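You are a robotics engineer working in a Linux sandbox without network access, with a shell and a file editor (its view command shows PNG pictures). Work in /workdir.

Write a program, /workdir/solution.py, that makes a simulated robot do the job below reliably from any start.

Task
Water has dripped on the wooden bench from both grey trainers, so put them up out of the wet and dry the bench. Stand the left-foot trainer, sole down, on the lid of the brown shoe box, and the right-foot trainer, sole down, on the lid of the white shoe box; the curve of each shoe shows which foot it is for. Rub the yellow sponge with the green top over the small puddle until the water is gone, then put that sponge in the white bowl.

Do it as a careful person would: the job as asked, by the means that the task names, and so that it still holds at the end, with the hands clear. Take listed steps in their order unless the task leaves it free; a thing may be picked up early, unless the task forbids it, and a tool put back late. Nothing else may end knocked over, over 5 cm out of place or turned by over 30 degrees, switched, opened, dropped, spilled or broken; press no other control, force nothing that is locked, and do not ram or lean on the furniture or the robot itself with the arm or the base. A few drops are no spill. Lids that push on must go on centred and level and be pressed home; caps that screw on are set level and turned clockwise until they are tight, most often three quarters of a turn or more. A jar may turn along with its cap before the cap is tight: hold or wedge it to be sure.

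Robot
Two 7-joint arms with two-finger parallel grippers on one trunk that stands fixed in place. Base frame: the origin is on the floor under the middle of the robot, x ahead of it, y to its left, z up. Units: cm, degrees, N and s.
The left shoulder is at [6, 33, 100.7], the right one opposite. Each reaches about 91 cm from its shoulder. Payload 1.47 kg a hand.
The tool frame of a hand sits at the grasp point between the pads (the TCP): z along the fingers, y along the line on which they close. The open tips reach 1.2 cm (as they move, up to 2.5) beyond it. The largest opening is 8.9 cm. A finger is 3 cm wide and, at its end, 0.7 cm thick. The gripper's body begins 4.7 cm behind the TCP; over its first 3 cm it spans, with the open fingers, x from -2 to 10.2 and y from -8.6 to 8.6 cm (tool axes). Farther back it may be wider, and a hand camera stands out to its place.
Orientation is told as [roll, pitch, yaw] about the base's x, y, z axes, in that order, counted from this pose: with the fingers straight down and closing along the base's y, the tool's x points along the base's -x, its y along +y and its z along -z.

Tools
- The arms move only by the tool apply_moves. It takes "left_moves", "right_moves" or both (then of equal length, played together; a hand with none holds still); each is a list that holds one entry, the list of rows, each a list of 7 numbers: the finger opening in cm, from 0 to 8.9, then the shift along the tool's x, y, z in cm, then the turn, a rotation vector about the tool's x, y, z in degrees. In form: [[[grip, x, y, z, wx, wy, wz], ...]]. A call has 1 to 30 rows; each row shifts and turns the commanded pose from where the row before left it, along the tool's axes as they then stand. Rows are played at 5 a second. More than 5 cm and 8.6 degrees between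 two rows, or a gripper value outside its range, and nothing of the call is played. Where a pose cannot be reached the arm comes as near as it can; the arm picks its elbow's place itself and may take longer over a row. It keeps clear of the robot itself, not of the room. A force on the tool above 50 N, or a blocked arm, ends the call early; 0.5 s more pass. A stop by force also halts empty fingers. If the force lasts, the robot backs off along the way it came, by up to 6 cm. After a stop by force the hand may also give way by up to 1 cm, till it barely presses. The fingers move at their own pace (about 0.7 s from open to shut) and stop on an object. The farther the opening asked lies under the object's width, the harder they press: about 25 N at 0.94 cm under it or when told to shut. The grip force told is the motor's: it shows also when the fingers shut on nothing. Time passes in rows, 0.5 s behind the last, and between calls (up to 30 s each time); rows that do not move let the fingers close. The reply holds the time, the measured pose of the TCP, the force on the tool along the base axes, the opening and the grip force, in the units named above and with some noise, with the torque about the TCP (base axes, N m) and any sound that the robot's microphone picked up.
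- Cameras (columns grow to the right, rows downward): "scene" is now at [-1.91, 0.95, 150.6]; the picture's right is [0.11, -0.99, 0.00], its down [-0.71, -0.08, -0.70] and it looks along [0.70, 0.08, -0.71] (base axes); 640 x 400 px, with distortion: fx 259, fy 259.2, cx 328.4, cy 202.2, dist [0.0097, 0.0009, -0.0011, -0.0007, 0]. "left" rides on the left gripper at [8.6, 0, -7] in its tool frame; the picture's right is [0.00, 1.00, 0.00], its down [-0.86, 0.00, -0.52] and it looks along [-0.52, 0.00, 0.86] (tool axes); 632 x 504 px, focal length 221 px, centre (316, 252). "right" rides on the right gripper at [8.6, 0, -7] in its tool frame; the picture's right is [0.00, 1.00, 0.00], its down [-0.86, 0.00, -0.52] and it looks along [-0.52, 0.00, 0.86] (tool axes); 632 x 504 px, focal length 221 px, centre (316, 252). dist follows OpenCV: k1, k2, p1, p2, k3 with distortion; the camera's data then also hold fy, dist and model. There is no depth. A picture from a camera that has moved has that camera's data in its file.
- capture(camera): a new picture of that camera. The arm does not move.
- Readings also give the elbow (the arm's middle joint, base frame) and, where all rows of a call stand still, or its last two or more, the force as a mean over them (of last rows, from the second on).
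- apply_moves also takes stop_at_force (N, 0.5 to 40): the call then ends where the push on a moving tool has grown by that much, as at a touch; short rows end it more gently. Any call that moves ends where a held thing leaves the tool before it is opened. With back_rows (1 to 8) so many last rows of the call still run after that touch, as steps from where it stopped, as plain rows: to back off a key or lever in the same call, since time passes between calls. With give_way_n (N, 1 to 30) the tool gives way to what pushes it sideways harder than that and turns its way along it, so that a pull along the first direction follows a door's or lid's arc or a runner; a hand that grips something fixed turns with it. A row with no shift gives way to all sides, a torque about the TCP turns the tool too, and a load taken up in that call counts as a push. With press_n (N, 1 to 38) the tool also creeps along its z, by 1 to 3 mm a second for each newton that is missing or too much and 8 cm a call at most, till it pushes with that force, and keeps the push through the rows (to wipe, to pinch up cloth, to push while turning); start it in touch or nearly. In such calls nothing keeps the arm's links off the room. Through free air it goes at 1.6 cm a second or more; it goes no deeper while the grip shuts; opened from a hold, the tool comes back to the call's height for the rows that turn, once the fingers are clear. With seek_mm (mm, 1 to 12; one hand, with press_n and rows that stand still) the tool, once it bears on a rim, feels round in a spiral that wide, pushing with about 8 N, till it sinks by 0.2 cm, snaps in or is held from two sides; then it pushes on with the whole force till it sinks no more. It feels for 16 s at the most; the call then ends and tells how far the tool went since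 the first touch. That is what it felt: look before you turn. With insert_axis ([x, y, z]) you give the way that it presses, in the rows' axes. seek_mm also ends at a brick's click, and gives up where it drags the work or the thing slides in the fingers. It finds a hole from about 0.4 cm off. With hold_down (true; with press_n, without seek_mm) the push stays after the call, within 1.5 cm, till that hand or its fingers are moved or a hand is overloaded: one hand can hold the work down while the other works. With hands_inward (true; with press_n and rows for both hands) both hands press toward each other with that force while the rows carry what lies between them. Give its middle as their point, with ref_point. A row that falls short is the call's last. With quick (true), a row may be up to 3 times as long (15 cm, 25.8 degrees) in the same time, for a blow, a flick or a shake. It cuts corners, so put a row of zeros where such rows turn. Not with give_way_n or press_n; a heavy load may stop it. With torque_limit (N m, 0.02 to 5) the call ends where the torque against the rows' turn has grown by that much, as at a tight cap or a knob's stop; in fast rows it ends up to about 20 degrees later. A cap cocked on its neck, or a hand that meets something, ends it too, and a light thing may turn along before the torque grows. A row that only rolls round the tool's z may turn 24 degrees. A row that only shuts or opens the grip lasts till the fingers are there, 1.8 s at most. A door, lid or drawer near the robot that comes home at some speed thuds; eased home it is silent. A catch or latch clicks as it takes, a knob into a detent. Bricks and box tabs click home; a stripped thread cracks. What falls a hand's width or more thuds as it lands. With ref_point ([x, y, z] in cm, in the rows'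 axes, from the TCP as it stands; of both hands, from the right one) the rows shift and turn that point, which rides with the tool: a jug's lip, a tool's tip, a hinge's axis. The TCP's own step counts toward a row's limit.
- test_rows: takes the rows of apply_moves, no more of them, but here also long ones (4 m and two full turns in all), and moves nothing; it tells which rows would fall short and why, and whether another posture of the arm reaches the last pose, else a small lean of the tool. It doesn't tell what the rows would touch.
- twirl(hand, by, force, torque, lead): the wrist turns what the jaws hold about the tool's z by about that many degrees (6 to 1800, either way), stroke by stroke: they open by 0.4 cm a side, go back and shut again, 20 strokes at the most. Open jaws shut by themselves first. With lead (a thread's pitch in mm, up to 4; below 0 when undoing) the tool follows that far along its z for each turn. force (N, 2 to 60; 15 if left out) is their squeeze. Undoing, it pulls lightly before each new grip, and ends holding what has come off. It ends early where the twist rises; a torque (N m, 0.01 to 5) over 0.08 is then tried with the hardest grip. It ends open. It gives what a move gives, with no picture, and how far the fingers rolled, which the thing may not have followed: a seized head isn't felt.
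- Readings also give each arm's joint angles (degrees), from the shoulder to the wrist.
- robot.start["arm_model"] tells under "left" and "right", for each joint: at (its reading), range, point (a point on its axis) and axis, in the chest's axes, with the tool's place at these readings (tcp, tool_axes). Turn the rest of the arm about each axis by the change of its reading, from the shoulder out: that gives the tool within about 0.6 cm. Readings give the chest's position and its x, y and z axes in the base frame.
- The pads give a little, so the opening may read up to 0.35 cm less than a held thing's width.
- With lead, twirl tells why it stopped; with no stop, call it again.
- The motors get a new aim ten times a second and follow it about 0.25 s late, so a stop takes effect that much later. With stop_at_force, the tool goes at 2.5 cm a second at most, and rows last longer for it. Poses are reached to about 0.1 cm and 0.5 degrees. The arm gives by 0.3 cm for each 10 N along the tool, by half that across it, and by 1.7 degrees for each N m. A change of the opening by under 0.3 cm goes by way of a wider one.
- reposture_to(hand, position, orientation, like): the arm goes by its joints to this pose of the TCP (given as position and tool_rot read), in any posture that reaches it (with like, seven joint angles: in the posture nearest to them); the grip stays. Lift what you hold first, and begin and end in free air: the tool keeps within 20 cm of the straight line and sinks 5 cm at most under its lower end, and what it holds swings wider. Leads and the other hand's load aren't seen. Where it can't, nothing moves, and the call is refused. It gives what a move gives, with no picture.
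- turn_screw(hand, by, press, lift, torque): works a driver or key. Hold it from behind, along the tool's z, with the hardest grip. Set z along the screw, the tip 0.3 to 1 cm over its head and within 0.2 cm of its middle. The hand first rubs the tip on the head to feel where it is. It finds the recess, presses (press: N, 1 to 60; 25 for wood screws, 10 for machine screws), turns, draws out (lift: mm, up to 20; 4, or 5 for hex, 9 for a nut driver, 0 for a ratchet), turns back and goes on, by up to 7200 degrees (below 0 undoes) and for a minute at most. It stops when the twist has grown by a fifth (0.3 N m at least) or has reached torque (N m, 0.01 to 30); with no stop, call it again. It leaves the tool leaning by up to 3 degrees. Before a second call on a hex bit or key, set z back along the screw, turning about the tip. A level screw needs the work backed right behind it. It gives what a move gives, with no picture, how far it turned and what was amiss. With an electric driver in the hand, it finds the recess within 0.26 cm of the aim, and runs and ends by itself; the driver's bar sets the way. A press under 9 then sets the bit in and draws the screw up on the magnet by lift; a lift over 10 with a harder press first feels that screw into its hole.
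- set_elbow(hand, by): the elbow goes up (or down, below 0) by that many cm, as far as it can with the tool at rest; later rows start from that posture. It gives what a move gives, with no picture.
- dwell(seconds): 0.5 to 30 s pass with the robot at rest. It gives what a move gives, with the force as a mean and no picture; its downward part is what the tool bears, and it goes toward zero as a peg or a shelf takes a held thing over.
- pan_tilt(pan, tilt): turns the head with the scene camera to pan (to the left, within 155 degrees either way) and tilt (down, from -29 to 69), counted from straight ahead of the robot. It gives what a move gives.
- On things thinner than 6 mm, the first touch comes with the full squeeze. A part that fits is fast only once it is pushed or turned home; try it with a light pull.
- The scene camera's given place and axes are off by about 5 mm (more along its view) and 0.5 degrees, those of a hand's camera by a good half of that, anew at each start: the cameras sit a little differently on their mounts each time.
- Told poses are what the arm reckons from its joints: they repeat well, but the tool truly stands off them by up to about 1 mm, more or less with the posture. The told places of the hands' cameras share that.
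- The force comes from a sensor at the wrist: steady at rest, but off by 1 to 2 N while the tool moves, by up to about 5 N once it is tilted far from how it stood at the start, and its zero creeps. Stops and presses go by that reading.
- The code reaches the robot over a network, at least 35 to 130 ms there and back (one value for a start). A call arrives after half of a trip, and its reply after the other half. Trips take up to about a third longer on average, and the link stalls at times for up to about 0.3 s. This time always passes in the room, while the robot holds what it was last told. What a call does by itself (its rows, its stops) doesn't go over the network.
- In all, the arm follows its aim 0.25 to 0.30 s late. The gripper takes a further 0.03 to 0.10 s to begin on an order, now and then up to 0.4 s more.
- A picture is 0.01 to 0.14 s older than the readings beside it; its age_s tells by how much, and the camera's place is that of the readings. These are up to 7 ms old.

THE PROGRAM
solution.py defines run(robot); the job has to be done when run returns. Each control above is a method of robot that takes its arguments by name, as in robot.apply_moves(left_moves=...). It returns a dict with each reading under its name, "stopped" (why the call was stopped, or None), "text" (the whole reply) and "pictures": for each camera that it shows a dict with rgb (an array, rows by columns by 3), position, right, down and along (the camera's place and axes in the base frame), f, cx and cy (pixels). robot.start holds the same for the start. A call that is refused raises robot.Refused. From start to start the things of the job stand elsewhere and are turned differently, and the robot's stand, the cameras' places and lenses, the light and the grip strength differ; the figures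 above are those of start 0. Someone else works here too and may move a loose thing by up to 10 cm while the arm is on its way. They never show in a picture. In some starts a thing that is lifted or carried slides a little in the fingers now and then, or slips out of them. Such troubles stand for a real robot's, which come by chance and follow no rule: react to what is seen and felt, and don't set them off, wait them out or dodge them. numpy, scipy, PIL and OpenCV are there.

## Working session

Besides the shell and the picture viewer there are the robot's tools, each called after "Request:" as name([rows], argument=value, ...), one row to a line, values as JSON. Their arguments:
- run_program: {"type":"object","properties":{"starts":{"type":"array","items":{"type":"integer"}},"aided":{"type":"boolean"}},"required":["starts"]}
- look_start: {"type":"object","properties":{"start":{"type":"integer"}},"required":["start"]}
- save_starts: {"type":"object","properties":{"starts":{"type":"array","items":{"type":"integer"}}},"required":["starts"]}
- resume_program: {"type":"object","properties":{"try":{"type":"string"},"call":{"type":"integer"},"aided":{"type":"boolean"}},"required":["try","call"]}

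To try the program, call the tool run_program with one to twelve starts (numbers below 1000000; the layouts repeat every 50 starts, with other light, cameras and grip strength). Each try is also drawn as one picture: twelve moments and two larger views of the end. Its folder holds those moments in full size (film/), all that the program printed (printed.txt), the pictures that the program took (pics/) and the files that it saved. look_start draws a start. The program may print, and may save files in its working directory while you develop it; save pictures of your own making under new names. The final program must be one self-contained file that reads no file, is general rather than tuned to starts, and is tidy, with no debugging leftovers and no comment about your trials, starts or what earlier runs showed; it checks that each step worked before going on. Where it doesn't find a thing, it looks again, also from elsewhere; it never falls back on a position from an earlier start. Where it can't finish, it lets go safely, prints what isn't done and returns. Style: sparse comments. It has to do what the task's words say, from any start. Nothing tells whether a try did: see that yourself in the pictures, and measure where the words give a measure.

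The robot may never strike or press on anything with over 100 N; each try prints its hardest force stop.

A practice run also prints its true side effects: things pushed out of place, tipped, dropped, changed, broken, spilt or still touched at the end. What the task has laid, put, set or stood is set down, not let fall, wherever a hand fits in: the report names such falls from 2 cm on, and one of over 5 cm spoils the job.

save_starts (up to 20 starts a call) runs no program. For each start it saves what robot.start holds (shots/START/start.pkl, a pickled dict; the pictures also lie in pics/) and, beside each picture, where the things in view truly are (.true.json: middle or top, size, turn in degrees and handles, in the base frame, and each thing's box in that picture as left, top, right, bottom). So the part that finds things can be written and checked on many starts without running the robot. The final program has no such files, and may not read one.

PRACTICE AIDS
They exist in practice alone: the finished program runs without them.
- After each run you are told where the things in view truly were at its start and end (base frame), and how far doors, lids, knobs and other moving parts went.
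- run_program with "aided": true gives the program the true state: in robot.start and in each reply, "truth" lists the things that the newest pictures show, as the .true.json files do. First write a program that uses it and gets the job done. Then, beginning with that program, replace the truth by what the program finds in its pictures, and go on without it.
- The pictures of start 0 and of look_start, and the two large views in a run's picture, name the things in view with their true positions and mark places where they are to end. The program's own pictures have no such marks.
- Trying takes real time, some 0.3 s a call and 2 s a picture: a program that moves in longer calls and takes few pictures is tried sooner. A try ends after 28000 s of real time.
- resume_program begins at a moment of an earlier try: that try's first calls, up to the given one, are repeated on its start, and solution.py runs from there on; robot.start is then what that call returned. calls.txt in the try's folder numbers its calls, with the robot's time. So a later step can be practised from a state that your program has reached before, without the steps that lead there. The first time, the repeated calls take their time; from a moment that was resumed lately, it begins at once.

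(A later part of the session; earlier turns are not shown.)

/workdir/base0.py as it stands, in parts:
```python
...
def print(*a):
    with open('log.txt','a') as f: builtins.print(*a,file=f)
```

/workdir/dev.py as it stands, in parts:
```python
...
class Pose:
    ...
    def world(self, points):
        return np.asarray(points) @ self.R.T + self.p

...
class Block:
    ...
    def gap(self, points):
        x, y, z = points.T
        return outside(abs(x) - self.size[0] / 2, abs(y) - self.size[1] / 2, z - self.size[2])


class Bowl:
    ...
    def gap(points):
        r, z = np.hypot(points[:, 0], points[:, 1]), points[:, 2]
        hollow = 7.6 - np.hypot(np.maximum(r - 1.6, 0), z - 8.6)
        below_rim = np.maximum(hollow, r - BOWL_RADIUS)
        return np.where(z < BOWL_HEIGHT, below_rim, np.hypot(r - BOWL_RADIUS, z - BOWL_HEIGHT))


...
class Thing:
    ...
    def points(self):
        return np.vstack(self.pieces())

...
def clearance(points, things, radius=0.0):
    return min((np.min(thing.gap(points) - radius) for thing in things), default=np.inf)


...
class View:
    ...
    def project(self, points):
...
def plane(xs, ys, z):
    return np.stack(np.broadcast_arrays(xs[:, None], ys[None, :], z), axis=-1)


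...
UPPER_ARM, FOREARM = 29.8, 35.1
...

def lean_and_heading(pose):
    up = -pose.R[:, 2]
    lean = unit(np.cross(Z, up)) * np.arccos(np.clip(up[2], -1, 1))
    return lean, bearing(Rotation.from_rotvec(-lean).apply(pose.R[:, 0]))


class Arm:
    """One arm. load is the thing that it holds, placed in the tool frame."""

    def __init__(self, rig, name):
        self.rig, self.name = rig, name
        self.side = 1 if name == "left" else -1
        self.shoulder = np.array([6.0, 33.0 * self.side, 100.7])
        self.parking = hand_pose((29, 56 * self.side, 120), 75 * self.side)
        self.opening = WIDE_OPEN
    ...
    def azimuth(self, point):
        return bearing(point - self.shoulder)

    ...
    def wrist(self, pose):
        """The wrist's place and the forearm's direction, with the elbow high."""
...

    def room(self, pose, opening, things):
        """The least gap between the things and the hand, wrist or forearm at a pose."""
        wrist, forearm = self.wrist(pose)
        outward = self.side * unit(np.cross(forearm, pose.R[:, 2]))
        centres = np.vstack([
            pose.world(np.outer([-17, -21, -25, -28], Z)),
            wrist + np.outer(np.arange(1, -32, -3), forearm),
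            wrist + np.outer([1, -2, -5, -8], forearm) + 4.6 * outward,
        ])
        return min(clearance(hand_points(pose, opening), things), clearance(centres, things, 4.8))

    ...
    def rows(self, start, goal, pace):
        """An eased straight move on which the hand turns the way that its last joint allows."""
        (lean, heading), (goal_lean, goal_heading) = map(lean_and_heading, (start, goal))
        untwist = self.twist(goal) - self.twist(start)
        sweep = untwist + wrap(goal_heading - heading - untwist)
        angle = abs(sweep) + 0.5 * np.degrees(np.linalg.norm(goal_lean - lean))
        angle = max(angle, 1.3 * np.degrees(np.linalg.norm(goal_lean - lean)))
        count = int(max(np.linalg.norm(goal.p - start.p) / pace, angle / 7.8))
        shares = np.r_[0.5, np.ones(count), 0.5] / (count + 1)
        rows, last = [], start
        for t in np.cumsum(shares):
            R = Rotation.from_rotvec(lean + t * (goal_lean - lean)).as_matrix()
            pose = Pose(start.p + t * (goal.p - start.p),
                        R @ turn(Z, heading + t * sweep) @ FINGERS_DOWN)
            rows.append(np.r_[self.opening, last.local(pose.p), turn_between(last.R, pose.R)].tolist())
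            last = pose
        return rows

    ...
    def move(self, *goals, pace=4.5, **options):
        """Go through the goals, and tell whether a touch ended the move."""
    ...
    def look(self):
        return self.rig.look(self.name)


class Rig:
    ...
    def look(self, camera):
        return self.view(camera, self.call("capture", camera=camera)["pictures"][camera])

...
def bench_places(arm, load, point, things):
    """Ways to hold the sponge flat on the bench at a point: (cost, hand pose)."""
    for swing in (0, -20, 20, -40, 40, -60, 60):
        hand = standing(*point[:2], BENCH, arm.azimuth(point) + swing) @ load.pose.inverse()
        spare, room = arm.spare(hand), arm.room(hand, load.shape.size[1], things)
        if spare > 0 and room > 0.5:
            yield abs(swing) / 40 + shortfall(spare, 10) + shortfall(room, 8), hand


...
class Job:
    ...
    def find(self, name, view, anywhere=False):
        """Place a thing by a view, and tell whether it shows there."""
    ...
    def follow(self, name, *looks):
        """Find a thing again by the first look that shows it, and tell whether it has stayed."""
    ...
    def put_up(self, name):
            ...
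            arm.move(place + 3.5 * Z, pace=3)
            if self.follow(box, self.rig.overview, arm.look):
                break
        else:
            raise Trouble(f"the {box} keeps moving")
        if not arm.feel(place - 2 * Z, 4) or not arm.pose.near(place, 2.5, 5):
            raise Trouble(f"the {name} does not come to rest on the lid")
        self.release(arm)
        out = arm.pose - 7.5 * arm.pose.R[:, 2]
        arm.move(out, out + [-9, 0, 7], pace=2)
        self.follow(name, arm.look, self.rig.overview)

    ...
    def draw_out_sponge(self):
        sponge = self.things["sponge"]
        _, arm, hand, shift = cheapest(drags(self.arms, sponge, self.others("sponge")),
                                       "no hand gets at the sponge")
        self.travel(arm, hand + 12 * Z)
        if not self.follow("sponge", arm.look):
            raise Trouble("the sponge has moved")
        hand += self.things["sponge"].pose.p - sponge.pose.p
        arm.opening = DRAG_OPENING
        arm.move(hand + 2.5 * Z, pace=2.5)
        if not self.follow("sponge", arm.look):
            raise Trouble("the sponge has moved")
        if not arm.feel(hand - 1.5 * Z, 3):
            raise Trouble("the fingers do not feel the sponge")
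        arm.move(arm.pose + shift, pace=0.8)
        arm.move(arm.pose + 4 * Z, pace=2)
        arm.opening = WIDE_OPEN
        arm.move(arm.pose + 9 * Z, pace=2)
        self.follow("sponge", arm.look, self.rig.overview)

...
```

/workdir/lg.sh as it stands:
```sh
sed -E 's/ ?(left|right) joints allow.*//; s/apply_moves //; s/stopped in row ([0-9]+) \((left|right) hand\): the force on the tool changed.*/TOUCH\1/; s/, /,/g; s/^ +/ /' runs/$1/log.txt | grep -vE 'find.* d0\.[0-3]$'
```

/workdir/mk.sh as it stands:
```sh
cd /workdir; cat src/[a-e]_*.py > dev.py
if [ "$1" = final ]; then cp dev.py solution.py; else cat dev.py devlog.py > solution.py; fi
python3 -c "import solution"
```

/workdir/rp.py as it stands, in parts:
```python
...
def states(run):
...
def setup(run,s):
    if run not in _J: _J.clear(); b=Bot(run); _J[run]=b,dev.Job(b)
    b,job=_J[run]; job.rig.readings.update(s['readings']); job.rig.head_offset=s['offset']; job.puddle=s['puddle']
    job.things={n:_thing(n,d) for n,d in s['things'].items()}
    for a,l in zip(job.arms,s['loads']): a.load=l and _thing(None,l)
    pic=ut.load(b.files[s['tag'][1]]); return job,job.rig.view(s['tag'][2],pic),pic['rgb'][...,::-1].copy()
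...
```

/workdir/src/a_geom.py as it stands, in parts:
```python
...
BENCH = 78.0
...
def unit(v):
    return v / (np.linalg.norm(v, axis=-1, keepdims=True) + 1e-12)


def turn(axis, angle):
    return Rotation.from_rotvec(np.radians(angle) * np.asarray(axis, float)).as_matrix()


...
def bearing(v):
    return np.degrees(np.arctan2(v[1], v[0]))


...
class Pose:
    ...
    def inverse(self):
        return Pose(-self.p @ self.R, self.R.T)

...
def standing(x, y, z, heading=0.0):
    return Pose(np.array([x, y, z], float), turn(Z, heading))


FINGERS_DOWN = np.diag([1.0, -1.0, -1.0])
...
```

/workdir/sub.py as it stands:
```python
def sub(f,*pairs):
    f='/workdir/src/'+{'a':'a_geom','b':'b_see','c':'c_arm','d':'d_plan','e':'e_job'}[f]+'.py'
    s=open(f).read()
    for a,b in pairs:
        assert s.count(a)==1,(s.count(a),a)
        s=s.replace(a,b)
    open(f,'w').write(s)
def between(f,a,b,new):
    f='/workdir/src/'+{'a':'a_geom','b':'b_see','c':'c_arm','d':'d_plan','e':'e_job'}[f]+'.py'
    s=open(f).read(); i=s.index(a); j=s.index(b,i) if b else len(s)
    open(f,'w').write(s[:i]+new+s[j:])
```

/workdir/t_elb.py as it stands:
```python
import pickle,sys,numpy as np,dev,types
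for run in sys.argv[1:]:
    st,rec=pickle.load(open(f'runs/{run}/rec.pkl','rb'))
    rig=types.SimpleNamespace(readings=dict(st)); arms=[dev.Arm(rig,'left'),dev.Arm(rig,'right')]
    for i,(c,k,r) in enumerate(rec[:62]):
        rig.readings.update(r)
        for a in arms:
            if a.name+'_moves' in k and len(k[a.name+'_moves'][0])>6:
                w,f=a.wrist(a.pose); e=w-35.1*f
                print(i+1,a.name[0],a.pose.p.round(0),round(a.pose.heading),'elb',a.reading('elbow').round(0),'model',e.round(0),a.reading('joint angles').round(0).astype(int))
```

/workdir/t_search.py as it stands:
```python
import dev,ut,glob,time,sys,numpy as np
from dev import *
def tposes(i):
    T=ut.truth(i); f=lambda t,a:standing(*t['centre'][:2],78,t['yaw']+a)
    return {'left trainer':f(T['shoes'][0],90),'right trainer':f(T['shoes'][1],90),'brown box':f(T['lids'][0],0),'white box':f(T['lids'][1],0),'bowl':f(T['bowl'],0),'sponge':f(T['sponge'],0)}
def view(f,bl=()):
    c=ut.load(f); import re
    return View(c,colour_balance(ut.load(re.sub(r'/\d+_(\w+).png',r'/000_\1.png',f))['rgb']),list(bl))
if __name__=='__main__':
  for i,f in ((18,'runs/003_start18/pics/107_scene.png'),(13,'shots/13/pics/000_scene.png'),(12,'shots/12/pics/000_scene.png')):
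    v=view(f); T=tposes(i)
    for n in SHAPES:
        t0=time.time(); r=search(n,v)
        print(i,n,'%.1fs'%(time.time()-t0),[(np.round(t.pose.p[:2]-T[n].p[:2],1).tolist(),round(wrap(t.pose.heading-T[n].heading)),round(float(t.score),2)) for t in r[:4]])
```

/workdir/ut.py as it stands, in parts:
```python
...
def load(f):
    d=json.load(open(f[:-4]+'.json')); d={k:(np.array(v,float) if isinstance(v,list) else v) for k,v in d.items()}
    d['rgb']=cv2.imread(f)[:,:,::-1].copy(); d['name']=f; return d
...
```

Request:
run_program(starts=[52,53,55,57,58,59,61,62,63,64,65,119], aided=true)

```text
start 52: the program ran to its end; ended at 97 s after 51 calls; force stops 0; side effects: shoe box was pushed out of place; shoe box was pushed out of place; bowl was pushed out of place; picture: runs/013_start52/film.png
truly, at the start (base frame, cm): trainer middle [38.8, 36.4, 83.8], turned -9.0 degrees; box lid middle [72.0, 26.0, 88.2], turned -90.0 degrees; trainer middle [43.1, -44.6, 83.8], turned 161.0 degrees; box lid middle [72.0, -28.0, 88.2], turned -90.0 degrees; sponge middle [56.4, -11.8, 79.6]; serving bowl middle [75.0, -1.0, 82.0], turned -90.0 degrees; shoelace middle [39.1, 38.0, 84.9]
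truly, at the end (base frame, cm): trainer middle [75.0, 36.6, 95.7], turned -160.0 degrees; box lid middle [75.1, 36.3, 88.1], turned -68.0 degrees; trainer middle [75.3, -13.6, 96.9], turned -47.0 degrees; box lid middle [73.8, -11.6, 89.7], turned -136.0 degrees; sponge middle [56.5, -11.9, 79.8]; serving bowl middle [85.7, 13.7, 82.0], turned -80.0 degrees
truly, parts that move: middle drawer of the bench slides from 0 (shut) to 360 (open) mm: 0 at the start, 0 to 0 on the way, 0 at the end; left drawer of the bench slides from 0 (shut) to 360 (open) mm: 0 at the start, 0 to 0 on the way, 0 at the end; spray bottle trigger turns from 0 (shut) to 20 (open) degrees: -0 at the start, -0 to -0 on the way, -0 at the end; right drawer of the bench slides from 0 (shut) to 360 (open) mm: 0 at the start, 0 to 0 on the way, 0 at the end
Setback: no hand gets at the sponge.
Setback: no hand gets at the sponge.
Setback: no hand gets at the sponge.
Setback: no hand gets at the sponge.
Setback: no hand gets at the sponge.
Not done: the puddle is not wiped up; the sponge is not in the bowl.

start 53: the program ran to its end; ended at 142 s after 67 calls; force stops 0; side effects: shoe box was pushed out of place; picture: runs/013_start53/film.png
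truly, at the start (base frame, cm): trainer middle [47.0, 42.1, 83.8], turned 34.0 degrees; box lid middle [77.0, 21.0, 88.2], turned -90.0 degrees; trainer middle [48.1, -37.8, 83.8], turned -164.0 degrees; box lid middle [77.0, -33.0, 88.2], turned -90.0 degrees; sponge middle [63.1, -3.7, 79.6]; serving bowl middle [80.0, -6.0, 82.0], turned -90.0 degrees; shoelace middle [49.9, -42.7, 83.9]; shoelace middle [46.2, 43.5, 84.9]
truly, at the end (base frame, cm): trainer middle [80.3, 20.1, 95.7], turned -166.0 degrees; box lid middle [82.7, 18.9, 88.1], turned -101.0 degrees; trainer middle [76.8, -33.5, 96.0], turned -13.0 degrees; box lid middle [77.0, -33.0, 88.2], turned -90.0 degrees; sponge middle [79.9, -6.1, 81.2]; serving bowl middle [80.0, -6.0, 82.0], turned -90.0 degrees
truly, parts that move: left drawer of the bench slides from 0 (shut) to 360 (open) mm: 0 at the start, 0 to 0 on the way, 0 at the end; middle drawer of the bench slides from 0 (shut) to 360 (open) mm: 0 at the start, 0 to 0 on the way, 0 at the end; spray bottle trigger turns from 0 (shut) to 20 (open) degrees: -0 at the start, -0 to -0 on the way, -0 at the end; right drawer of the bench slides from 0 (shut) to 360 (open) mm: 0 at the start, 0 to 0 on the way, 0 at the end
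Both trainers are up, the bench is dry and the sponge is in the bowl.

start 55: the program ran to its end; ended at 219 s after 104 calls; force stops 0; side effects: none; picture: runs/013_start55/film.png
truly, at the start (base frame, cm): trainer middle [56.0, 42.1, 83.8], turned -16.0 degrees; box lid middle [82.0, 26.0, 88.2], turned -90.0 degrees; trainer middle [54.7, -34.1, 83.8], turned 166.0 degrees; box lid middle [82.0, -28.0, 88.2], turned -90.0 degrees; sponge middle [69.9, 2.8, 79.6]; serving bowl middle [85.0, -1.0, 82.0], turned -90.0 degrees
truly, at the end (base frame, cm): trainer middle [81.4, 24.5, 95.7], turned -162.0 degrees; box lid middle [82.1, 25.9, 88.1], turned -90.0 degrees; trainer middle [80.7, -27.4, 95.7], turned -27.0 degrees; box lid middle [82.0, -28.0, 88.1], turned -90.0 degrees; sponge middle [84.9, -1.1, 81.2]; serving bowl middle [85.0, -1.0, 82.0], turned -90.0 degrees
truly, parts that move: left drawer of the bench slides from 0 (shut) to 360 (open) mm: 0 at the start, 0 to 0 on the way, 0 at the end; middle drawer of the bench slides from 0 (shut) to 360 (open) mm: 0 at the start, 0 to 0 on the way, 0 at the end; spray bottle trigger turns from 0 (shut) to 20 (open) degrees: -0 at the start, -0 to -0 on the way, -0 at the end; right drawer of the bench slides from 0 (shut) to 360 (open) mm: 0 at the start, 0 to 0 on the way, 0 at the end
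Setback: the sponge is out of sight.
Setback: the left arm falls short.
Both trainers are up, the bench is dry and the sponge is in the bowl.

start 57: the program ran to its end; ended at 139 s after 66 calls; force stops 0; side effects: none; picture: runs/013_start57/film.png
truly, at the start (base frame, cm): trainer middle [57.0, 33.5, 83.8], turned 10.0 degrees; box lid middle [82.0, 26.0, 88.2], turned -90.0 degrees; trainer middle [55.6, -35.3, 83.8], turned -163.0 degrees; box lid middle [82.0, -28.0, 88.2], turned -90.0 degrees; sponge middle [66.3, 9.1, 79.6]; serving bowl middle [85.0, -1.0, 82.0], turned -90.0 degrees; shoelace middle [57.5, -40.3, 83.9]
truly, at the end (base frame, cm): trainer middle [79.1, 23.3, 95.7], turned -168.0 degrees; box lid middle [82.0, 25.9, 88.1], turned -90.0 degrees; trainer middle [80.3, -28.1, 95.7], turned -19.0 degrees; box lid middle [82.0, -28.0, 88.1], turned -90.0 degrees; sponge middle [85.1, -0.9, 81.2]; serving bowl middle [85.0, -1.0, 82.0], turned -90.0 degrees
truly, parts that move: middle drawer of the bench slides from 0 (shut) to 360 (open) mm: 0 at the start, 0 to 0 on the way, 0 at the end; left drawer of the bench slides from 0 (shut) to 360 (open) mm: 0 at the start, 0 to 0 on the way, 0 at the end; spray bottle trigger turns from 0 (shut) to 20 (open) degrees: -0 at the start, -0 to -0 on the way, -0 at the end; right drawer of the bench slides from 0 (shut) to 360 (open) mm: 0 at the start, 0 to 0 on the way, 0 at the end
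Both trainers are up, the bench is dry and the sponge is in the bowl.

start 58: the program ran to its end; ended at 142 s after 68 calls; force stops 0; side effects: none; picture: runs/013_start58/film.png
truly, at the start (base frame, cm): trainer middle [35.3, 43.8, 83.8], turned -13.0 degrees; box lid middle [62.0, 31.0, 88.2], turned -90.0 degrees; trainer middle [32.9, -35.5, 83.8], turned 171.0 degrees; box lid middle [62.0, -23.0, 88.2], turned -90.0 degrees; sponge middle [45.4, 10.4, 79.6]; serving bowl middle [87.8, 3.6, 82.0], turned 88.0 degrees; shoelace middle [35.8, 45.3, 84.9]; shoelace middle [32.4, -40.8, 83.9]; shoe box middle [62.0, -23.0, 83.8], turned -90.0 degrees; shoe box middle [62.0, 31.0, 83.8], turned -90.0 degrees
truly, at the end (base frame, cm): trainer middle [61.8, 29.4, 95.7], turned -175.0 degrees; box lid middle [62.0, 30.9, 88.1], turned -90.0 degrees; trainer middle [61.8, -23.6, 96.0], turned 3.0 degrees; box lid middle [62.0, -23.0, 88.2], turned -90.0 degrees; sponge middle [87.1, 3.9, 81.2]; serving bowl middle [87.8, 3.6, 82.0], turned 88.0 degrees; nail brush middle [35.0, 75.0, 79.7], turned -90.0 degrees
truly, parts that move: left drawer of the bench slides from 0 (shut) to 360 (open) mm: 0 at the start, 0 to 0 on the way, 0 at the end; middle drawer of the bench slides from 0 (shut) to 360 (open) mm: 0 at the start, 0 to 0 on the way, 0 at the end; spray bottle trigger turns from 0 (shut) to 20 (open) degrees: -0 at the start, -0 to -0 on the way, -0 at the end; right drawer of the bench slides from 0 (shut) to 360 (open) mm: 0 at the start, 0 to 0 on the way, 0 at the end
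Both trainers are up, the bench is dry and the sponge is in the bowl.

start 59: the program ran to its end; ended at 199 s after 92 calls; force stops 0; side effects: none; picture: runs/013_start59/film.png
truly, at the start (base frame, cm): trainer middle [53.9, 33.0, 83.8], turned -8.0 degrees; box lid middle [77.0, 21.0, 88.2], turned -90.0 degrees; trainer middle [47.4, -58.7, 83.8], turned 159.0 degrees; box lid middle [77.0, -33.0, 88.2], turned -90.0 degrees; sponge middle [66.2, -5.7, 79.6]; serving bowl middle [81.9, -6.1, 82.0], turned -3.0 degrees
truly, at the end (base frame, cm): trainer middle [76.8, 21.5, 95.7], turned -174.0 degrees; box lid middle [77.0, 21.0, 88.1], turned -90.0 degrees; trainer middle [76.2, -30.8, 95.9], turned -12.0 degrees; box lid middle [78.0, -30.8, 88.1], turned -92.0 degrees; sponge middle [82.0, -5.7, 81.2]; serving bowl middle [81.9, -6.1, 82.0], turned -2.0 degrees
truly, parts that move: left drawer of the bench slides from 0 (shut) to 360 (open) mm: 0 at the start, 0 to 0 on the way, 0 at the end; middle drawer of the bench slides from 0 (shut) to 360 (open) mm: 0 at the start, 0 to 0 on the way, 0 at the end; spray bottle trigger turns from 0 (shut) to 20 (open) degrees: -0 at the start, -0 to -0 on the way, -0 at the end; right drawer of the bench slides from 0 (shut) to 360 (open) mm: 0 at the start, 0 to 0 on the way, 0 at the end
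Setback: the left arm falls short.
Both trainers are up, the bench is dry and the sponge is in the bowl.

start 61: the program ran to its end; ended at 171 s after 81 calls; force stops 0; side effects: bowl was pushed out of place; shoe box was pushed out of place; sponge was let fall 2 cm into its place; picture: runs/013_start61/film.png
truly, at the start (base frame, cm): trainer middle [50.1, 35.0, 83.8], turned -26.0 degrees; box lid middle [77.0, 26.0, 88.2], turned -90.0 degrees; trainer middle [43.3, -47.7, 83.8], turned 170.0 degrees; box lid middle [77.0, -28.0, 88.2], turned -90.0 degrees; sponge middle [61.2, -3.9, 79.6]; serving bowl middle [80.0, -1.0, 82.0], turned -90.0 degrees
truly, at the end (base frame, cm): trainer middle [77.3, 27.6, 95.7], turned -168.0 degrees; box lid middle [76.9, 28.9, 88.1], turned -87.0 degrees; trainer middle [83.9, -22.3, 95.9], turned -33.0 degrees; box lid middle [83.6, -21.9, 88.1], turned -110.0 degrees; sponge middle [82.5, 4.1, 81.7]; serving bowl middle [84.6, 4.3, 82.0], turned -55.0 degrees
truly, parts that move: middle drawer of the bench slides from 0 (shut) to 360 (open) mm: 0 at the start, 0 to 0 on the way, 0 at the end; left drawer of the bench slides from 0 (shut) to 360 (open) mm: 0 at the start, 0 to 0 on the way, 0 at the end; spray bottle trigger turns from 0 (shut) to 20 (open) degrees: -0 at the start, -0 to -0 on the way, -0 at the end; right drawer of the bench slides from 0 (shut) to 360 (open) mm: 0 at the start, 0 to 0 on the way, 0 at the end
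Both trainers are up, the bench is dry and the sponge is in the bowl.

start 62: the program ran to its end; ended at 167 s after 77 calls; force stops 0; side effects: shoe box was pushed out of place; picture: runs/013_start62/film.png
truly, at the start (base frame, cm): trainer middle [39.5, 35.5, 83.8], turned 22.0 degrees; box lid middle [72.0, 21.0, 88.2], turned -90.0 degrees; trainer middle [42.1, -42.6, 83.8], turned -137.0 degrees; box lid middle [72.0, -33.0, 88.2], turned -90.0 degrees; sponge middle [59.6, -10.6, 79.6]; serving bowl middle [75.0, -6.0, 82.0], turned -90.0 degrees; shoelace middle [39.0, 37.1, 84.9]
truly, at the end (base frame, cm): trainer middle [76.5, 19.7, 95.7], turned -175.0 degrees; box lid middle [77.6, 18.8, 88.1], turned -99.0 degrees; trainer middle [71.4, -32.0, 95.7], turned -4.0 degrees; box lid middle [72.0, -33.0, 88.2], turned -90.0 degrees; sponge middle [75.0, -6.1, 81.2]; serving bowl middle [75.0, -6.0, 82.0], turned -90.0 degrees; nail brush middle [45.0, 65.0, 79.7], turned -90.0 degrees
truly, parts that move: left drawer of the bench slides from 0 (shut) to 360 (open) mm: 0 at the start, 0 to 0 on the way, 0 at the end; middle drawer of the bench slides from 0 (shut) to 360 (open) mm: 0 at the start, 0 to 0 on the way, 0 at the end; spray bottle trigger turns from 0 (shut) to 20 (open) degrees: -0 at the start, -0 to -0 on the way, -0 at the end; right drawer of the bench slides from 0 (shut) to 360 (open) mm: 0 at the start, 0 to 0 on the way, 0 at the end
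Setback: the right arm falls short.
Both trainers are up, the bench is dry and the sponge is in the bowl.

start 63: the program ran to its end; ended at 174 s after 77 calls; force stops 0; side effects: none; picture: runs/013_start63/film.png
truly, at the start (base frame, cm): trainer middle [38.3, 25.5, 83.8], turned 15.0 degrees; box lid middle [72.0, 21.0, 88.2], turned -90.0 degrees; trainer middle [43.8, -47.2, 83.8], turned 164.0 degrees; box lid middle [72.0, -33.0, 88.2], turned -90.0 degrees; sponge middle [56.4, -22.4, 79.6]; serving bowl middle [75.0, -6.0, 82.0], turned -90.0 degrees; shoelace middle [38.0, 27.1, 84.9]
truly, at the end (base frame, cm): trainer middle [74.7, 19.9, 95.7], turned 179.0 degrees; box lid middle [75.8, 19.8, 88.1], turned -90.0 degrees; trainer middle [71.1, -33.2, 96.0], turned 4.0 degrees; box lid middle [72.0, -33.0, 88.2], turned -90.0 degrees; sponge middle [75.1, -6.2, 81.2]; serving bowl middle [75.0, -6.0, 82.0], turned -90.0 degrees; nail brush middle [45.0, 65.0, 79.7], turned -90.0 degrees
truly, parts that move: middle drawer of the bench slides from 0 (shut) to 360 (open) mm: 0 at the start, 0 to 0 on the way, 0 at the end; left drawer of the bench slides from 0 (shut) to 360 (open) mm: 0 at the start, 0 to 0 on the way, 0 at the end; spray bottle trigger turns from 0 (shut) to 20 (open) degrees: -0 at the start, -0 to -0 on the way, -0 at the end; right drawer of the bench slides from 0 (shut) to 360 (open) mm: 0 at the start, 0 to 0 on the way, 0 at the end
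Both trainers are up, the bench is dry and the sponge is in the bowl.

start 64: the program ran to its end; ended at 200 s after 96 calls; force stops 0; side effects: sponge is still touched; picture: runs/013_start64/film.png
truly, at the start (base frame, cm): trainer middle [50.4, 36.9, 83.8], turned -12.0 degrees; box lid middle [82.0, 26.0, 88.2], turned -90.0 degrees; trainer middle [53.9, -34.2, 83.8], turned 180.0 degrees; box lid middle [82.0, -28.0, 88.2], turned -90.0 degrees; sponge middle [69.1, 2.6, 79.6]; serving bowl middle [85.0, -1.0, 82.0], turned -90.0 degrees; shoelace middle [50.8, 38.4, 84.9]
truly, at the end (base frame, cm): trainer middle [81.6, 24.4, 95.7], turned -153.0 degrees; box lid middle [82.0, 26.0, 88.1], turned -90.0 degrees; trainer middle [81.0, -27.7, 95.7], turned -21.0 degrees; box lid middle [82.0, -28.0, 88.1], turned -90.0 degrees; sponge middle [45.3, -1.2, 104.2]; serving bowl middle [85.0, -1.0, 82.0], turned -90.0 degrees; shoelace middle [82.1, -21.9, 95.3]
truly, parts that move: middle drawer of the bench slides from 0 (shut) to 360 (open) mm: 0 at the start, 0 to 0 on the way, 0 at the end; left drawer of the bench slides from 0 (shut) to 360 (open) mm: 0 at the start, 0 to 0 on the way, 0 at the end; spray bottle trigger turns from 0 (shut) to 20 (open) degrees: -0 at the start, -0 to -0 on the way, -0 at the end; right drawer of the bench slides from 0 (shut) to 360 (open) mm: 0 at the start, 0 to 0 on the way, 0 at the end
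Setback: the left arm falls short.
Setback: the right arm falls short.
Setback: the left arm falls short.
Setback: the left arm falls short.
Setback: the left arm falls short.
Setback: the left arm falls short.
Not done: the puddle is not wiped up; the sponge is not in the bowl.

start 65: the program ran to its end; ended at 93 s after 51 calls; force stops 0; side effects: bowl was pushed out of place; shoe box was pushed out of place; shoe box was pushed out of place; picture: runs/013_start65/film.png
truly, at the start (base frame, cm): trainer middle [46.5, 35.1, 83.8], turned -20.0 degrees; box lid middle [77.0, 26.0, 88.2], turned -90.0 degrees; trainer middle [49.6, -49.0, 83.8], turned 152.0 degrees; box lid middle [77.0, -28.0, 88.2], turned -90.0 degrees; sponge middle [60.3, -11.5, 79.6]; serving bowl middle [80.0, -1.0, 82.0], turned -90.0 degrees; shoelace middle [47.1, 36.6, 84.9]
truly, at the end (base frame, cm): trainer middle [79.3, 34.7, 95.7], turned -151.0 degrees; box lid middle [79.4, 35.8, 88.1], turned -69.0 degrees; trainer middle [80.2, -12.5, 97.1], turned -53.0 degrees; box lid middle [78.3, -12.0, 89.7], turned -137.0 degrees; sponge middle [60.4, -11.6, 79.7]; serving bowl middle [90.7, 13.5, 82.0], turned -81.0 degrees
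truly, parts that move: middle drawer of the bench slides from 0 (shut) to 360 (open) mm: 0 at the start, 0 to 0 on the way, 0 at the end; left drawer of the bench slides from 0 (shut) to 360 (open) mm: 0 at the start, 0 to 0 on the way, 0 at the end; spray bottle trigger turns from 0 (shut) to 20 (open) degrees: -0 at the start, -0 to -0 on the way, -0 at the end; right drawer of the bench slides from 0 (shut) to 360 (open) mm: 0 at the start, 0 to 0 on the way, 0 at the end
Setback: no hand gets at the sponge.
Setback: no hand gets at the sponge.
Setback: no hand gets at the sponge.
Setback: no hand gets at the sponge.
Setback: no hand gets at the sponge.
Not done: the puddle is not wiped up; the sponge is not in the bowl.

start 119: the program ran to its end; ended at 172 s after 78 calls; force stops 0; side effects: none; picture: runs/013_start119/film.png
truly, at the start (base frame, cm): trainer middle [38.1, 35.4, 83.8], turned 12.0 degrees; box lid middle [67.0, 26.0, 88.2], turned -90.0 degrees; trainer middle [40.0, -33.4, 83.8], turned -168.0 degrees; box lid middle [67.0, -28.0, 88.2], turned -90.0 degrees; sponge middle [68.8, -1.3, 79.6]; serving bowl middle [89.8, -3.5, 82.0], turned -7.0 degrees; shoelace middle [37.8, 37.0, 84.9]; shoelace middle [41.5, -38.4, 83.9]
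truly, at the end (base frame, cm): trainer middle [67.8, 25.7, 95.7], turned 177.0 degrees; box lid middle [67.2, 25.7, 88.1], turned -90.0 degrees; trainer middle [67.2, -27.9, 95.8], turned -4.0 degrees; box lid middle [67.0, -28.0, 88.2], turned -90.0 degrees; sponge middle [87.6, -4.3, 81.8]; serving bowl middle [89.8, -3.5, 82.0], turned -7.0 degrees; nail brush middle [40.0, 70.0, 79.7], turned -90.0 degrees
truly, parts that move: middle drawer of the bench slides from 0 (shut) to 360 (open) mm: 0 at the start, 0 to 0 on the way, 0 at the end; left drawer of the bench slides from 0 (shut) to 360 (open) mm: 0 at the start, 0 to 0 on the way, 0 at the end; spray bottle trigger turns from 0 (shut) to 20 (open) degrees: -0 at the start, -0 to -0 on the way, -0 at the end; right drawer of the bench slides from 0 (shut) to 360 (open) mm: 0 at the start, 0 to 0 on the way, 0 at the end
Both trainers are up, the bench is dry and the sponge is in the bowl.
```

```bash
cd /workdir && cat > t_dip.py <<'E'
from rp import *
from dev import *
for run in sys.argv[1:]:
    st,rec=pickle.load(open(f'runs/{run}/rec.pkl','rb'))
    for s in [s for s in states(run) if s['kind']=='hold'][::2]:
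        job,v,im=setup(run,s); a=job.arms[s['name']=='right']; P=a.pose; lo=[];gap=[]; i=s['tag'][0]
        while rec[i][0]=='apply_moves':
            for r in rec[i][1][a.name+'_moves'][0]:
                P=P@Pose(np.array(r[1:4]),Rotation.from_rotvec(r[4:],degrees=True).as_matrix()); q=P.world(a.load.points())
                lo.append(q[:,2].min()); gap.append(clearance(q,[job.things[n] for n in('brown box','white box')]))
            i+=1
        print(run,a.name,'lowest %.1f gap to boxes %.1f'%(min(lo),min(gap)))
E
python3 t_dip.py 013_start52 013_start53 013_start57 012_start60 012_start54; for r in 55 59 62 64; do echo == $r; grep -B3 "falls short" runs/013_start$r/log.txt | grep "^#.*apply" | cut -c1-260 | head -3; done
```

```text
013_start52 left lowest 89.1 gap to boxes -0.6
013_start52 right lowest 87.6 gap to boxes -2.4
013_start53 left lowest 86.3 gap to boxes -3.2
013_start53 right lowest 91.4 gap to boxes 1.4
013_start57 left lowest 90.3 gap to boxes 0.3
013_start57 right lowest 92.1 gap to boxes 2.1
012_start60 left lowest 88.6 gap to boxes -1.4
012_start60 right lowest 88.6 gap to boxes -0.9
012_start54 left lowest 94.5 gap to boxes 4.9
012_start54 right lowest 89.9 gap to boxes -0.1
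== 55
#66 140.6s apply_moves left n7 (56.2 -5.2 86.2 h85 t33) F[0.1, 0.1, -0.1] o4.76/4.8  left hand out of reach, approached as far as the arm can: row 6 (row 6: the arm is stretch left joints allow a turn about the tool's z of: [310.0, -40.0]
== 59
#61 123.4s apply_moves left n6 (51.9 -10.5 85.6 h78 t33) F[0.6, 1.3, -0.2] o4.76/4.8  left hand out of reach, approached as far as the arm can: row 6 (row 6: the arm is stretch left joints allow a turn about the tool's z of: [300.0, -60.0]
== 62
#37 74.4s apply_moves right n1 (67.3 -38.7 96.7 h81 t31) F[0.0, -0.1, -0.2] o5.0/0.1  right joints allow a turn about the tool's z of: [290.0, -70.0]
#38 76.1s apply_moves right n12 (67.8 -41.1 100.8 h81 t31) F[0.2, 0.0, 0.0] o5.0/0.1  right hand out of reach, approached as far as the arm can: row 4 (row 4: the arm is stretc right joints allow a turn about the tool's z of: [270.0, -80.0]
== 64
#60 118.0s apply_moves left n6 (55.9 -5.5 86.2 h85 t33) F[-0.8, -0.1, -0.3] o4.76/4.4  left hand out of reach, approached as far as the arm can: row 5 (row 5: the arm is stretch left joints allow a turn about the tool's z of: [310.0, -40.0]
#79 161.9s apply_moves right n18 (58.5 3.0 81.7 h-86 t33) F[-2.0, -0.5, 3.6] o4.84/6.1  right hand out of reach, approached as far as the arm can: row 1 (row 1: the arm is stretc right joints allow a turn about the tool's z of: [40.0, -310.0]
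#80 162.9s apply_moves right n10 (58.5 2.9 83.7 h-87 t33) F[0.0, -0.3, -0.5] o4.76/4.7  right hand out of reach, approached as far as the arm can: row 2 (row 2: the arm is stretc right joints allow a turn about the tool's z of: [50.0, -300.0]
```

```bash
cd /workdir && python3 t_elb.py 013_start62 | grep " r " | cut -c1-150 | head -14; python3 - <<'E'
import pickle
st,rec=pickle.load(open('/workdir/runs/013_start62/rec.pkl','rb'))
print(st['arm_model']['right']['range'],st['arm_model']['left']['range']); print([l for l in rec[37][2]['text'].split('\n') if 'reach' in l])
E
sh lg.sh 013_start62 | cut -c1-140 | sed -n '/^#29 /,/^#40 /p'; sh lg.sh 013_start55 | cut -c1-140 | sed -n '/^#41 /,/^#58 /p'
```

```text
1 r [ 30. -50. 120.] -33 elb [ -5. -34. 128.] model [ -4. -26. 136.] [ -3 -32 -19 105 -10 106  10]
24 r [ 41. -34. 100.] -52 elb [-11. -30. 125.] model [ -8. -35. 133.] [ -6 -45  11 158 -13  41  61]
28 r [ 40. -35.  85.] -52 elb [ -0. -25. 129.] model [  6. -33. 135.] [-32 -27  35 174 -27   3  79]
30 r [ 40. -35. 103.] -53 elb [-13. -30. 124.] model [-11. -36. 132.] [ -5 -49  10 157 -12  46  59]
32 r [ 50. -39. 104.] 83 elb [ 16. -33. 129.] model [ 15. -37. 137.] [  22   10  -47   98   30   96 -114]
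34 r [ 67. -39. 100.] 81 elb [ 31. -37. 116.] model [ 30. -40. 125.] [  -2   51  -36   44   52  110 -106]
36 r [ 67. -39.  97.] 81 elb [ 31. -36. 116.] model [ 30. -40. 126.] [   1   50  -36   52   50  105 -109]
38 r [ 68. -41. 101.] 81 elb [ 32. -42. 111.] model [ 30. -41. 120.] [-14  61 -28  20  52 117 -98]
39 r [ 29. -56. 120.] -75 elb [ -5. -38. 128.] model [ -1. -26. 137.] [ 10 -32 -34 100 -18 106  51]
51 r [ 52. -11.  97.] 82 elb [ 12. -29. 129.] model [ 15. -29. 137.] [ 55   5 -34 112  14  59 -68]
55 r [ 52. -11.  81.] 82 elb [ 17. -23. 126.] model [ 24. -26. 132.] [ 53  21 -32 122  32  39 -84]
57 r [ 46. -24.  94.] 35 elb [  4. -40. 130.] model [  6. -33. 137.] [ 49 -21 -36 141 -12  47 -13]
61 r [ 48. -14.  82.] 35 elb [ 13. -28. 129.] model [ 19. -27. 134.] [ 56   8 -31 140  14  23 -22]
62 r [46. -3. 81.] 35 elb [ 14. -24. 128.] model [ 20. -22. 133.] [ 59  14 -22 132  11  25  -6]
[[-175.0, 175.0], [-116.0, 118.0], [-175.0, 175.0], [-3.0, 181.0], [-175.0, 175.0], [-95.0, 178.0], [-175.0, 175.0]] [[-175.0, 175.0], [-116.0, 118.0], [-175.0, 175.0], [-3.0, 181.0], [-175.0, 175.0], [-95.0, 178.0], [-175.0, 175.0]]
['right hand out of reach, approached as far as the arm can: row 4 (row 4: the arm is stretched; short by 1.9 cm and 0.0 degrees)']
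#29 60.1s right n1 (40.3 -34.8 84.6 h-53 t31) F[-0.6,-0.7,2.8] o1.04/22.4 
 TRUE trainer [42.5,-42.4,84.1] -136.0
#30 62.6s right n9 (40.2 -34.6 102.6 h-53 t31) F[0.1,-0.4,-2.5] o0.97/22.0 
 TRUE trainer [42.5,-42.2,102.4] -135.0
#31 62.6s right 
 hold (41.9 -42.2 96.0 h-47 t0) -> (42.5 -42.4 96.9 h-46 t3) s0.52 v0.47
#32 68.2s right n23 (50.3 -38.6 103.5 h83 t31) F[0.0,-0.4,-2.8] o0.99/22.0 
 TRUE trainer [54.1,-31.6,103.2] 1.0
#33 68.2s right 
 hold (54.3 -32.1 96.9 h89 t0) -> (54.0 -31.9 97.4 h91 t0) s0.73 v0.49
 find white box  MISS
#34 70.5s right n7 (67.3 -38.6 99.7 h81 t31) F[0.2,-0.3,-2.5] o0.97/21.9 
 TRUE trainer [71.3,-31.7,99.3] -1.0
#35 70.5s scene 
 find white box  (72.7 -32.3 78.0 h89 t0) s0.90 v0.55 d0.4
#36 73.2s right n13 (67.3 -38.8 96.7 h81 t31) F[-0.1,-0.5,-1.9] o0.97/21.5 TOUCH9
 TRUE trainer [71.3,-31.9,96.2] -1.0
#37 74.4s right n1 (67.3 -38.7 96.7 h81 t31) F[0.0,-0.1,-0.2] o5.0/0.1 
 TRUE trainer [71.4,-32.0,95.7] -4.0
#38 76.1s right n12 (67.8 -41.1 100.8 h81 t31) F[0.2,0.0,0.0] o5.0/0.1  right hand out of reach,approached as far as the arm can: row 4 (row
TROUBLE the right arm falls short
#39 82.3s right n28 (29.0 -55.9 120.0 h-75 t0) F[-0.1,-0.2,0.2] o8.88/0.1 
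#40 82.3s scene 
#41 88.8s left n20 (70.8 4.2 96.1 h50 t32) F[-0.3,-0.3,0.3] o8.87/0.0 
#42 88.8s left 
 find sponge  (70.0 3.0 78.0 h99 t0) s0.97 v1.00 d0.4
#43 91.0s left n5 (71.2 4.4 86.6 h50 t32) F[-0.1,-0.1,0.3] o1.97/0.1 
#44 91.0s left 
 find sponge  MISS
TROUBLE the sponge is out of sight
#45 96.9s left n23 (29.2 56.2 120.0 h75 t0) F[0.5,-0.3,0.1] o8.84/0.0 
#46 96.9s scene 
 find sponge  (69.5 2.8 78.0 h99 t0) s1.00 v1.00 d0.5
#47 103.4s left n20 (70.7 4.1 96.2 h50 t32) F[0.0,-0.4,-0.1] o8.84/0.0 
#48 103.4s left 
 find sponge  (70.0 3.0 78.0 h99 t0) s0.97 v1.00 d0.5
#49 105.7s left n5 (71.1 4.3 86.6 h50 t32) F[-0.2,-0.1,0.3] o2.0/0.0 
#50 105.7s left 
#51 108.8s left n10 (71.2 4.3 83.7 h50 t32) F[-0.2,0.3,2.7] o2.0/0.1 TOUCH10
#52 111.4s left n10 (66.7 -0.9 83.6 h50 t32) F[1.5,1.3,3.2] o2.0/0.0 
 TRUE sponge [65.7,-2.2,79.6] None
#53 112.9s left n4 (66.6 -1.1 87.5 h50 t32) F[0.2,-0.1,0.0] o2.0/0.1 
 TRUE sponge [65.4,-2.5,79.6] None
#54 114.7s left n6 (66.7 -1.0 96.5 h50 t32) F[-0.4,-0.5,-0.2] o8.87/0.1 
#55 114.7s left 
 find sponge  (65.5 -2.3 78.0 h97 t0) s0.92 v1.00 d6.9
#56 122.8s left n30 (65.3 -1.0 97.6 h-83 t33) F[0.2,0.1,0.2] o8.21/0.0 
#57 122.8s left 
#58 125.0s left n5 (65.1 -1.4 86.0 h-83 t33) F[0.2,0.6,-0.1] o8.21/0.1 
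```

```bash
cd /workdir && python3 - <<'E'
from sub import *
between('c','def lean_and_heading','class Arm','''def lean_and_heading(pose):
    """Split a hand's turn into a heading and a lean, a rotation vector in that heading's axes."""
    up = -pose.R[:, 2]
    lean = unit(np.cross(Z, up)) * np.arccos(np.clip(up[2], -1, 1))
    heading = bearing(Rotation.from_rotvec(-lean).apply(pose.R[:, 0]))
    return lean @ turn(Z, heading), heading


''')
sub('c',('''        angle = abs(sweep) + 0.5 * np.degrees(np.linalg.norm(goal_lean - lean))
        angle = max(angle, 1.3 * np.degrees(np.linalg.norm(goal_lean - lean)))
        count = int(max(np.linalg.norm(goal.p - start.p) / pace, angle / 7.8))
''','''        angle = abs(sweep) + np.degrees(np.linalg.norm(goal_lean - lean))
        count = int(max(np.linalg.norm(goal.p - start.p) / pace, angle / 8.4))
'''),
('R @ turn(Z, heading + t * sweep) @ FINGERS_DOWN)','turn(Z, heading + t * sweep) @ R @ FINGERS_DOWN)'),
('''    def room(self''','''    def leaned(self, pose):
        """The pose with the wrist leaned toward the shoulder as far as its reach asks."""
        for _ in range(10):
            line = self.wrist(pose)[0] - self.shoulder
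            if np.linalg.norm(line) > UPPER_ARM + FOREARM - 1:
                pose = Pose(pose.p, turn(unit(np.cross(pose.R[:, 2], line)), 2) @ pose.R)
        return pose

    def room(self'''))
sub('d',('''    for swing in (0, -20, 20, -40, 40, -60, 60):
        hand = standing(*point[:2], BENCH, arm.azimuth(point) + swing) @ load.pose.inverse()
''','''    grip = load.pose.inverse()
    for swing in (0, -20, 20, -40, 40, -60, 60):
        hand = standing(*point[:2], BENCH, arm.azimuth(point) + swing - grip.heading) @ grip
'''))
sub('e',('out = arm.pose - 7.5 * arm.pose.R[:, 2]','out = arm.leaned(arm.pose - 7.5 * arm.pose.R[:, 2])'),
('''        arm.move(hand + 2.5 * Z, pace=2.5)
        if not self.follow("sponge", arm.look):
''','''        arm.move(hand + 2.5 * Z, pace=2.5)
        before = self.things["sponge"].pose.p
        self.find("sponge", arm.look())
        if np.linalg.norm(self.things["sponge"].pose.p - before) > 1.8:
'''))
E
sh mk.sh; cat t_plan.py | head -50
```

```text
from t_arm import *
from t_search import tposes
import time
for i in (0,5,6,8,10,12,19):
    rig=Rig(Fake(i)); T={n:Thing(SHAPES[n][0],p) for n,p in tposes(i).items()}; O=lambda *a:[t for n,t in T.items() if n not in a]
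    s='%2d'%i; t0=time.time()
    for n,b in(('left trainer','brown box'),('right trainer','white box')):
        opts=[(c+c2,arm,h,h2) for c,arm,h in collar_grips(rig.arms,T[n],O(n)) for c2,h2 in lid_places(arm,replace(T[n],pose=h.inverse()@T[n].pose),T[b])]
        c,arm,h,h2=cheapest(opts,'x'); P=h2@h.inverse()@T[n].pose
        s+=' | %s c%.1f w%+d h%.0f dx%.1f t%.0f sp%.1f'%(arm.name[0],c,np.sign(T[n].pose.local(h.p)[1]),P.heading,(P.p-T[b].pose.p)[0],P.tilt,arm.spare(h2)); T[n]=replace(T[n],pose=standing(*P.p[:2],LID,P.heading))
    t1=time.time(); sp=T['sponge']; g=list(sponge_grips(rig.arms,sp,O('sponge')))
    if not g:
        c,arm,h,sh=cheapest(drags(rig.arms,sp,O('sponge')),'drag'); s+=' | drag %s %.1f %s'%(arm.name[0],c,sh[:2].round()); sp=replace(sp,pose=sp.pose+sh); g=list(sponge_grips(rig.arms,sp,O('sponge')))
    t2=time.time()
    opts=[(c+c2,c,arm,h,h2) for c,arm,h in g for c2,h2,l in bowl_places(arm,replace(sp,pose=h.inverse()@sp.pose),T['bowl'],O('sponge','bowl'))]
    if opts:
        c,c1,arm,h,h2=cheapest(opts,''); s+=' | %s g%.1f p%.0f b%.1f p%.0f z%.1f sp%.1f rm%.1f'%(arm.name[0],c1,180-h.tilt,c-c1,180-h2.tilt,h2.p[2],arm.spare(h2),arm.room(h2,7.0,O('sponge','bowl')))
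    else: s+=' | NO BOWL %d'%len(g)
    print(s,'| %.1f %.1f %.1f'%(t1-t0,t2-t1,time.time()-t2))
```

```bash
cd /workdir && python3 - <<'E'
from rp import *
from dev import *
o=[]
for run in ('012_start60','012_start50','013_start63'):
    s=[s for s in states(run) if s['tag'][0]==4][-1]; job,v,im=setup(run,s); b=job.things['brown box'].pose.p
    g=plane(b[0]+np.arange(70,-50,-.4),b[1]+np.arange(65,-115,-.4),78.)
    a=cv2.remap(np.clip(im*1.4,0,255).astype(np.uint8),v.project(g).astype(np.float32),None,1); a[::25,::5]=(0,0,255); a[::5,12::25]=(0,0,255); cv2.circle(a,(162,175),4,(0,255,0),-1); o.append(a); print(b.round(),v.eye.round())
cv2.imwrite('v/a.png',np.hstack(o))
E
```

```text
[62. 31. 78.] [ -2.   0. 150.]
[83. 32. 78.] [ -2.   0. 150.]
[73. 21. 78.] [ -2.  -0. 150.]
```

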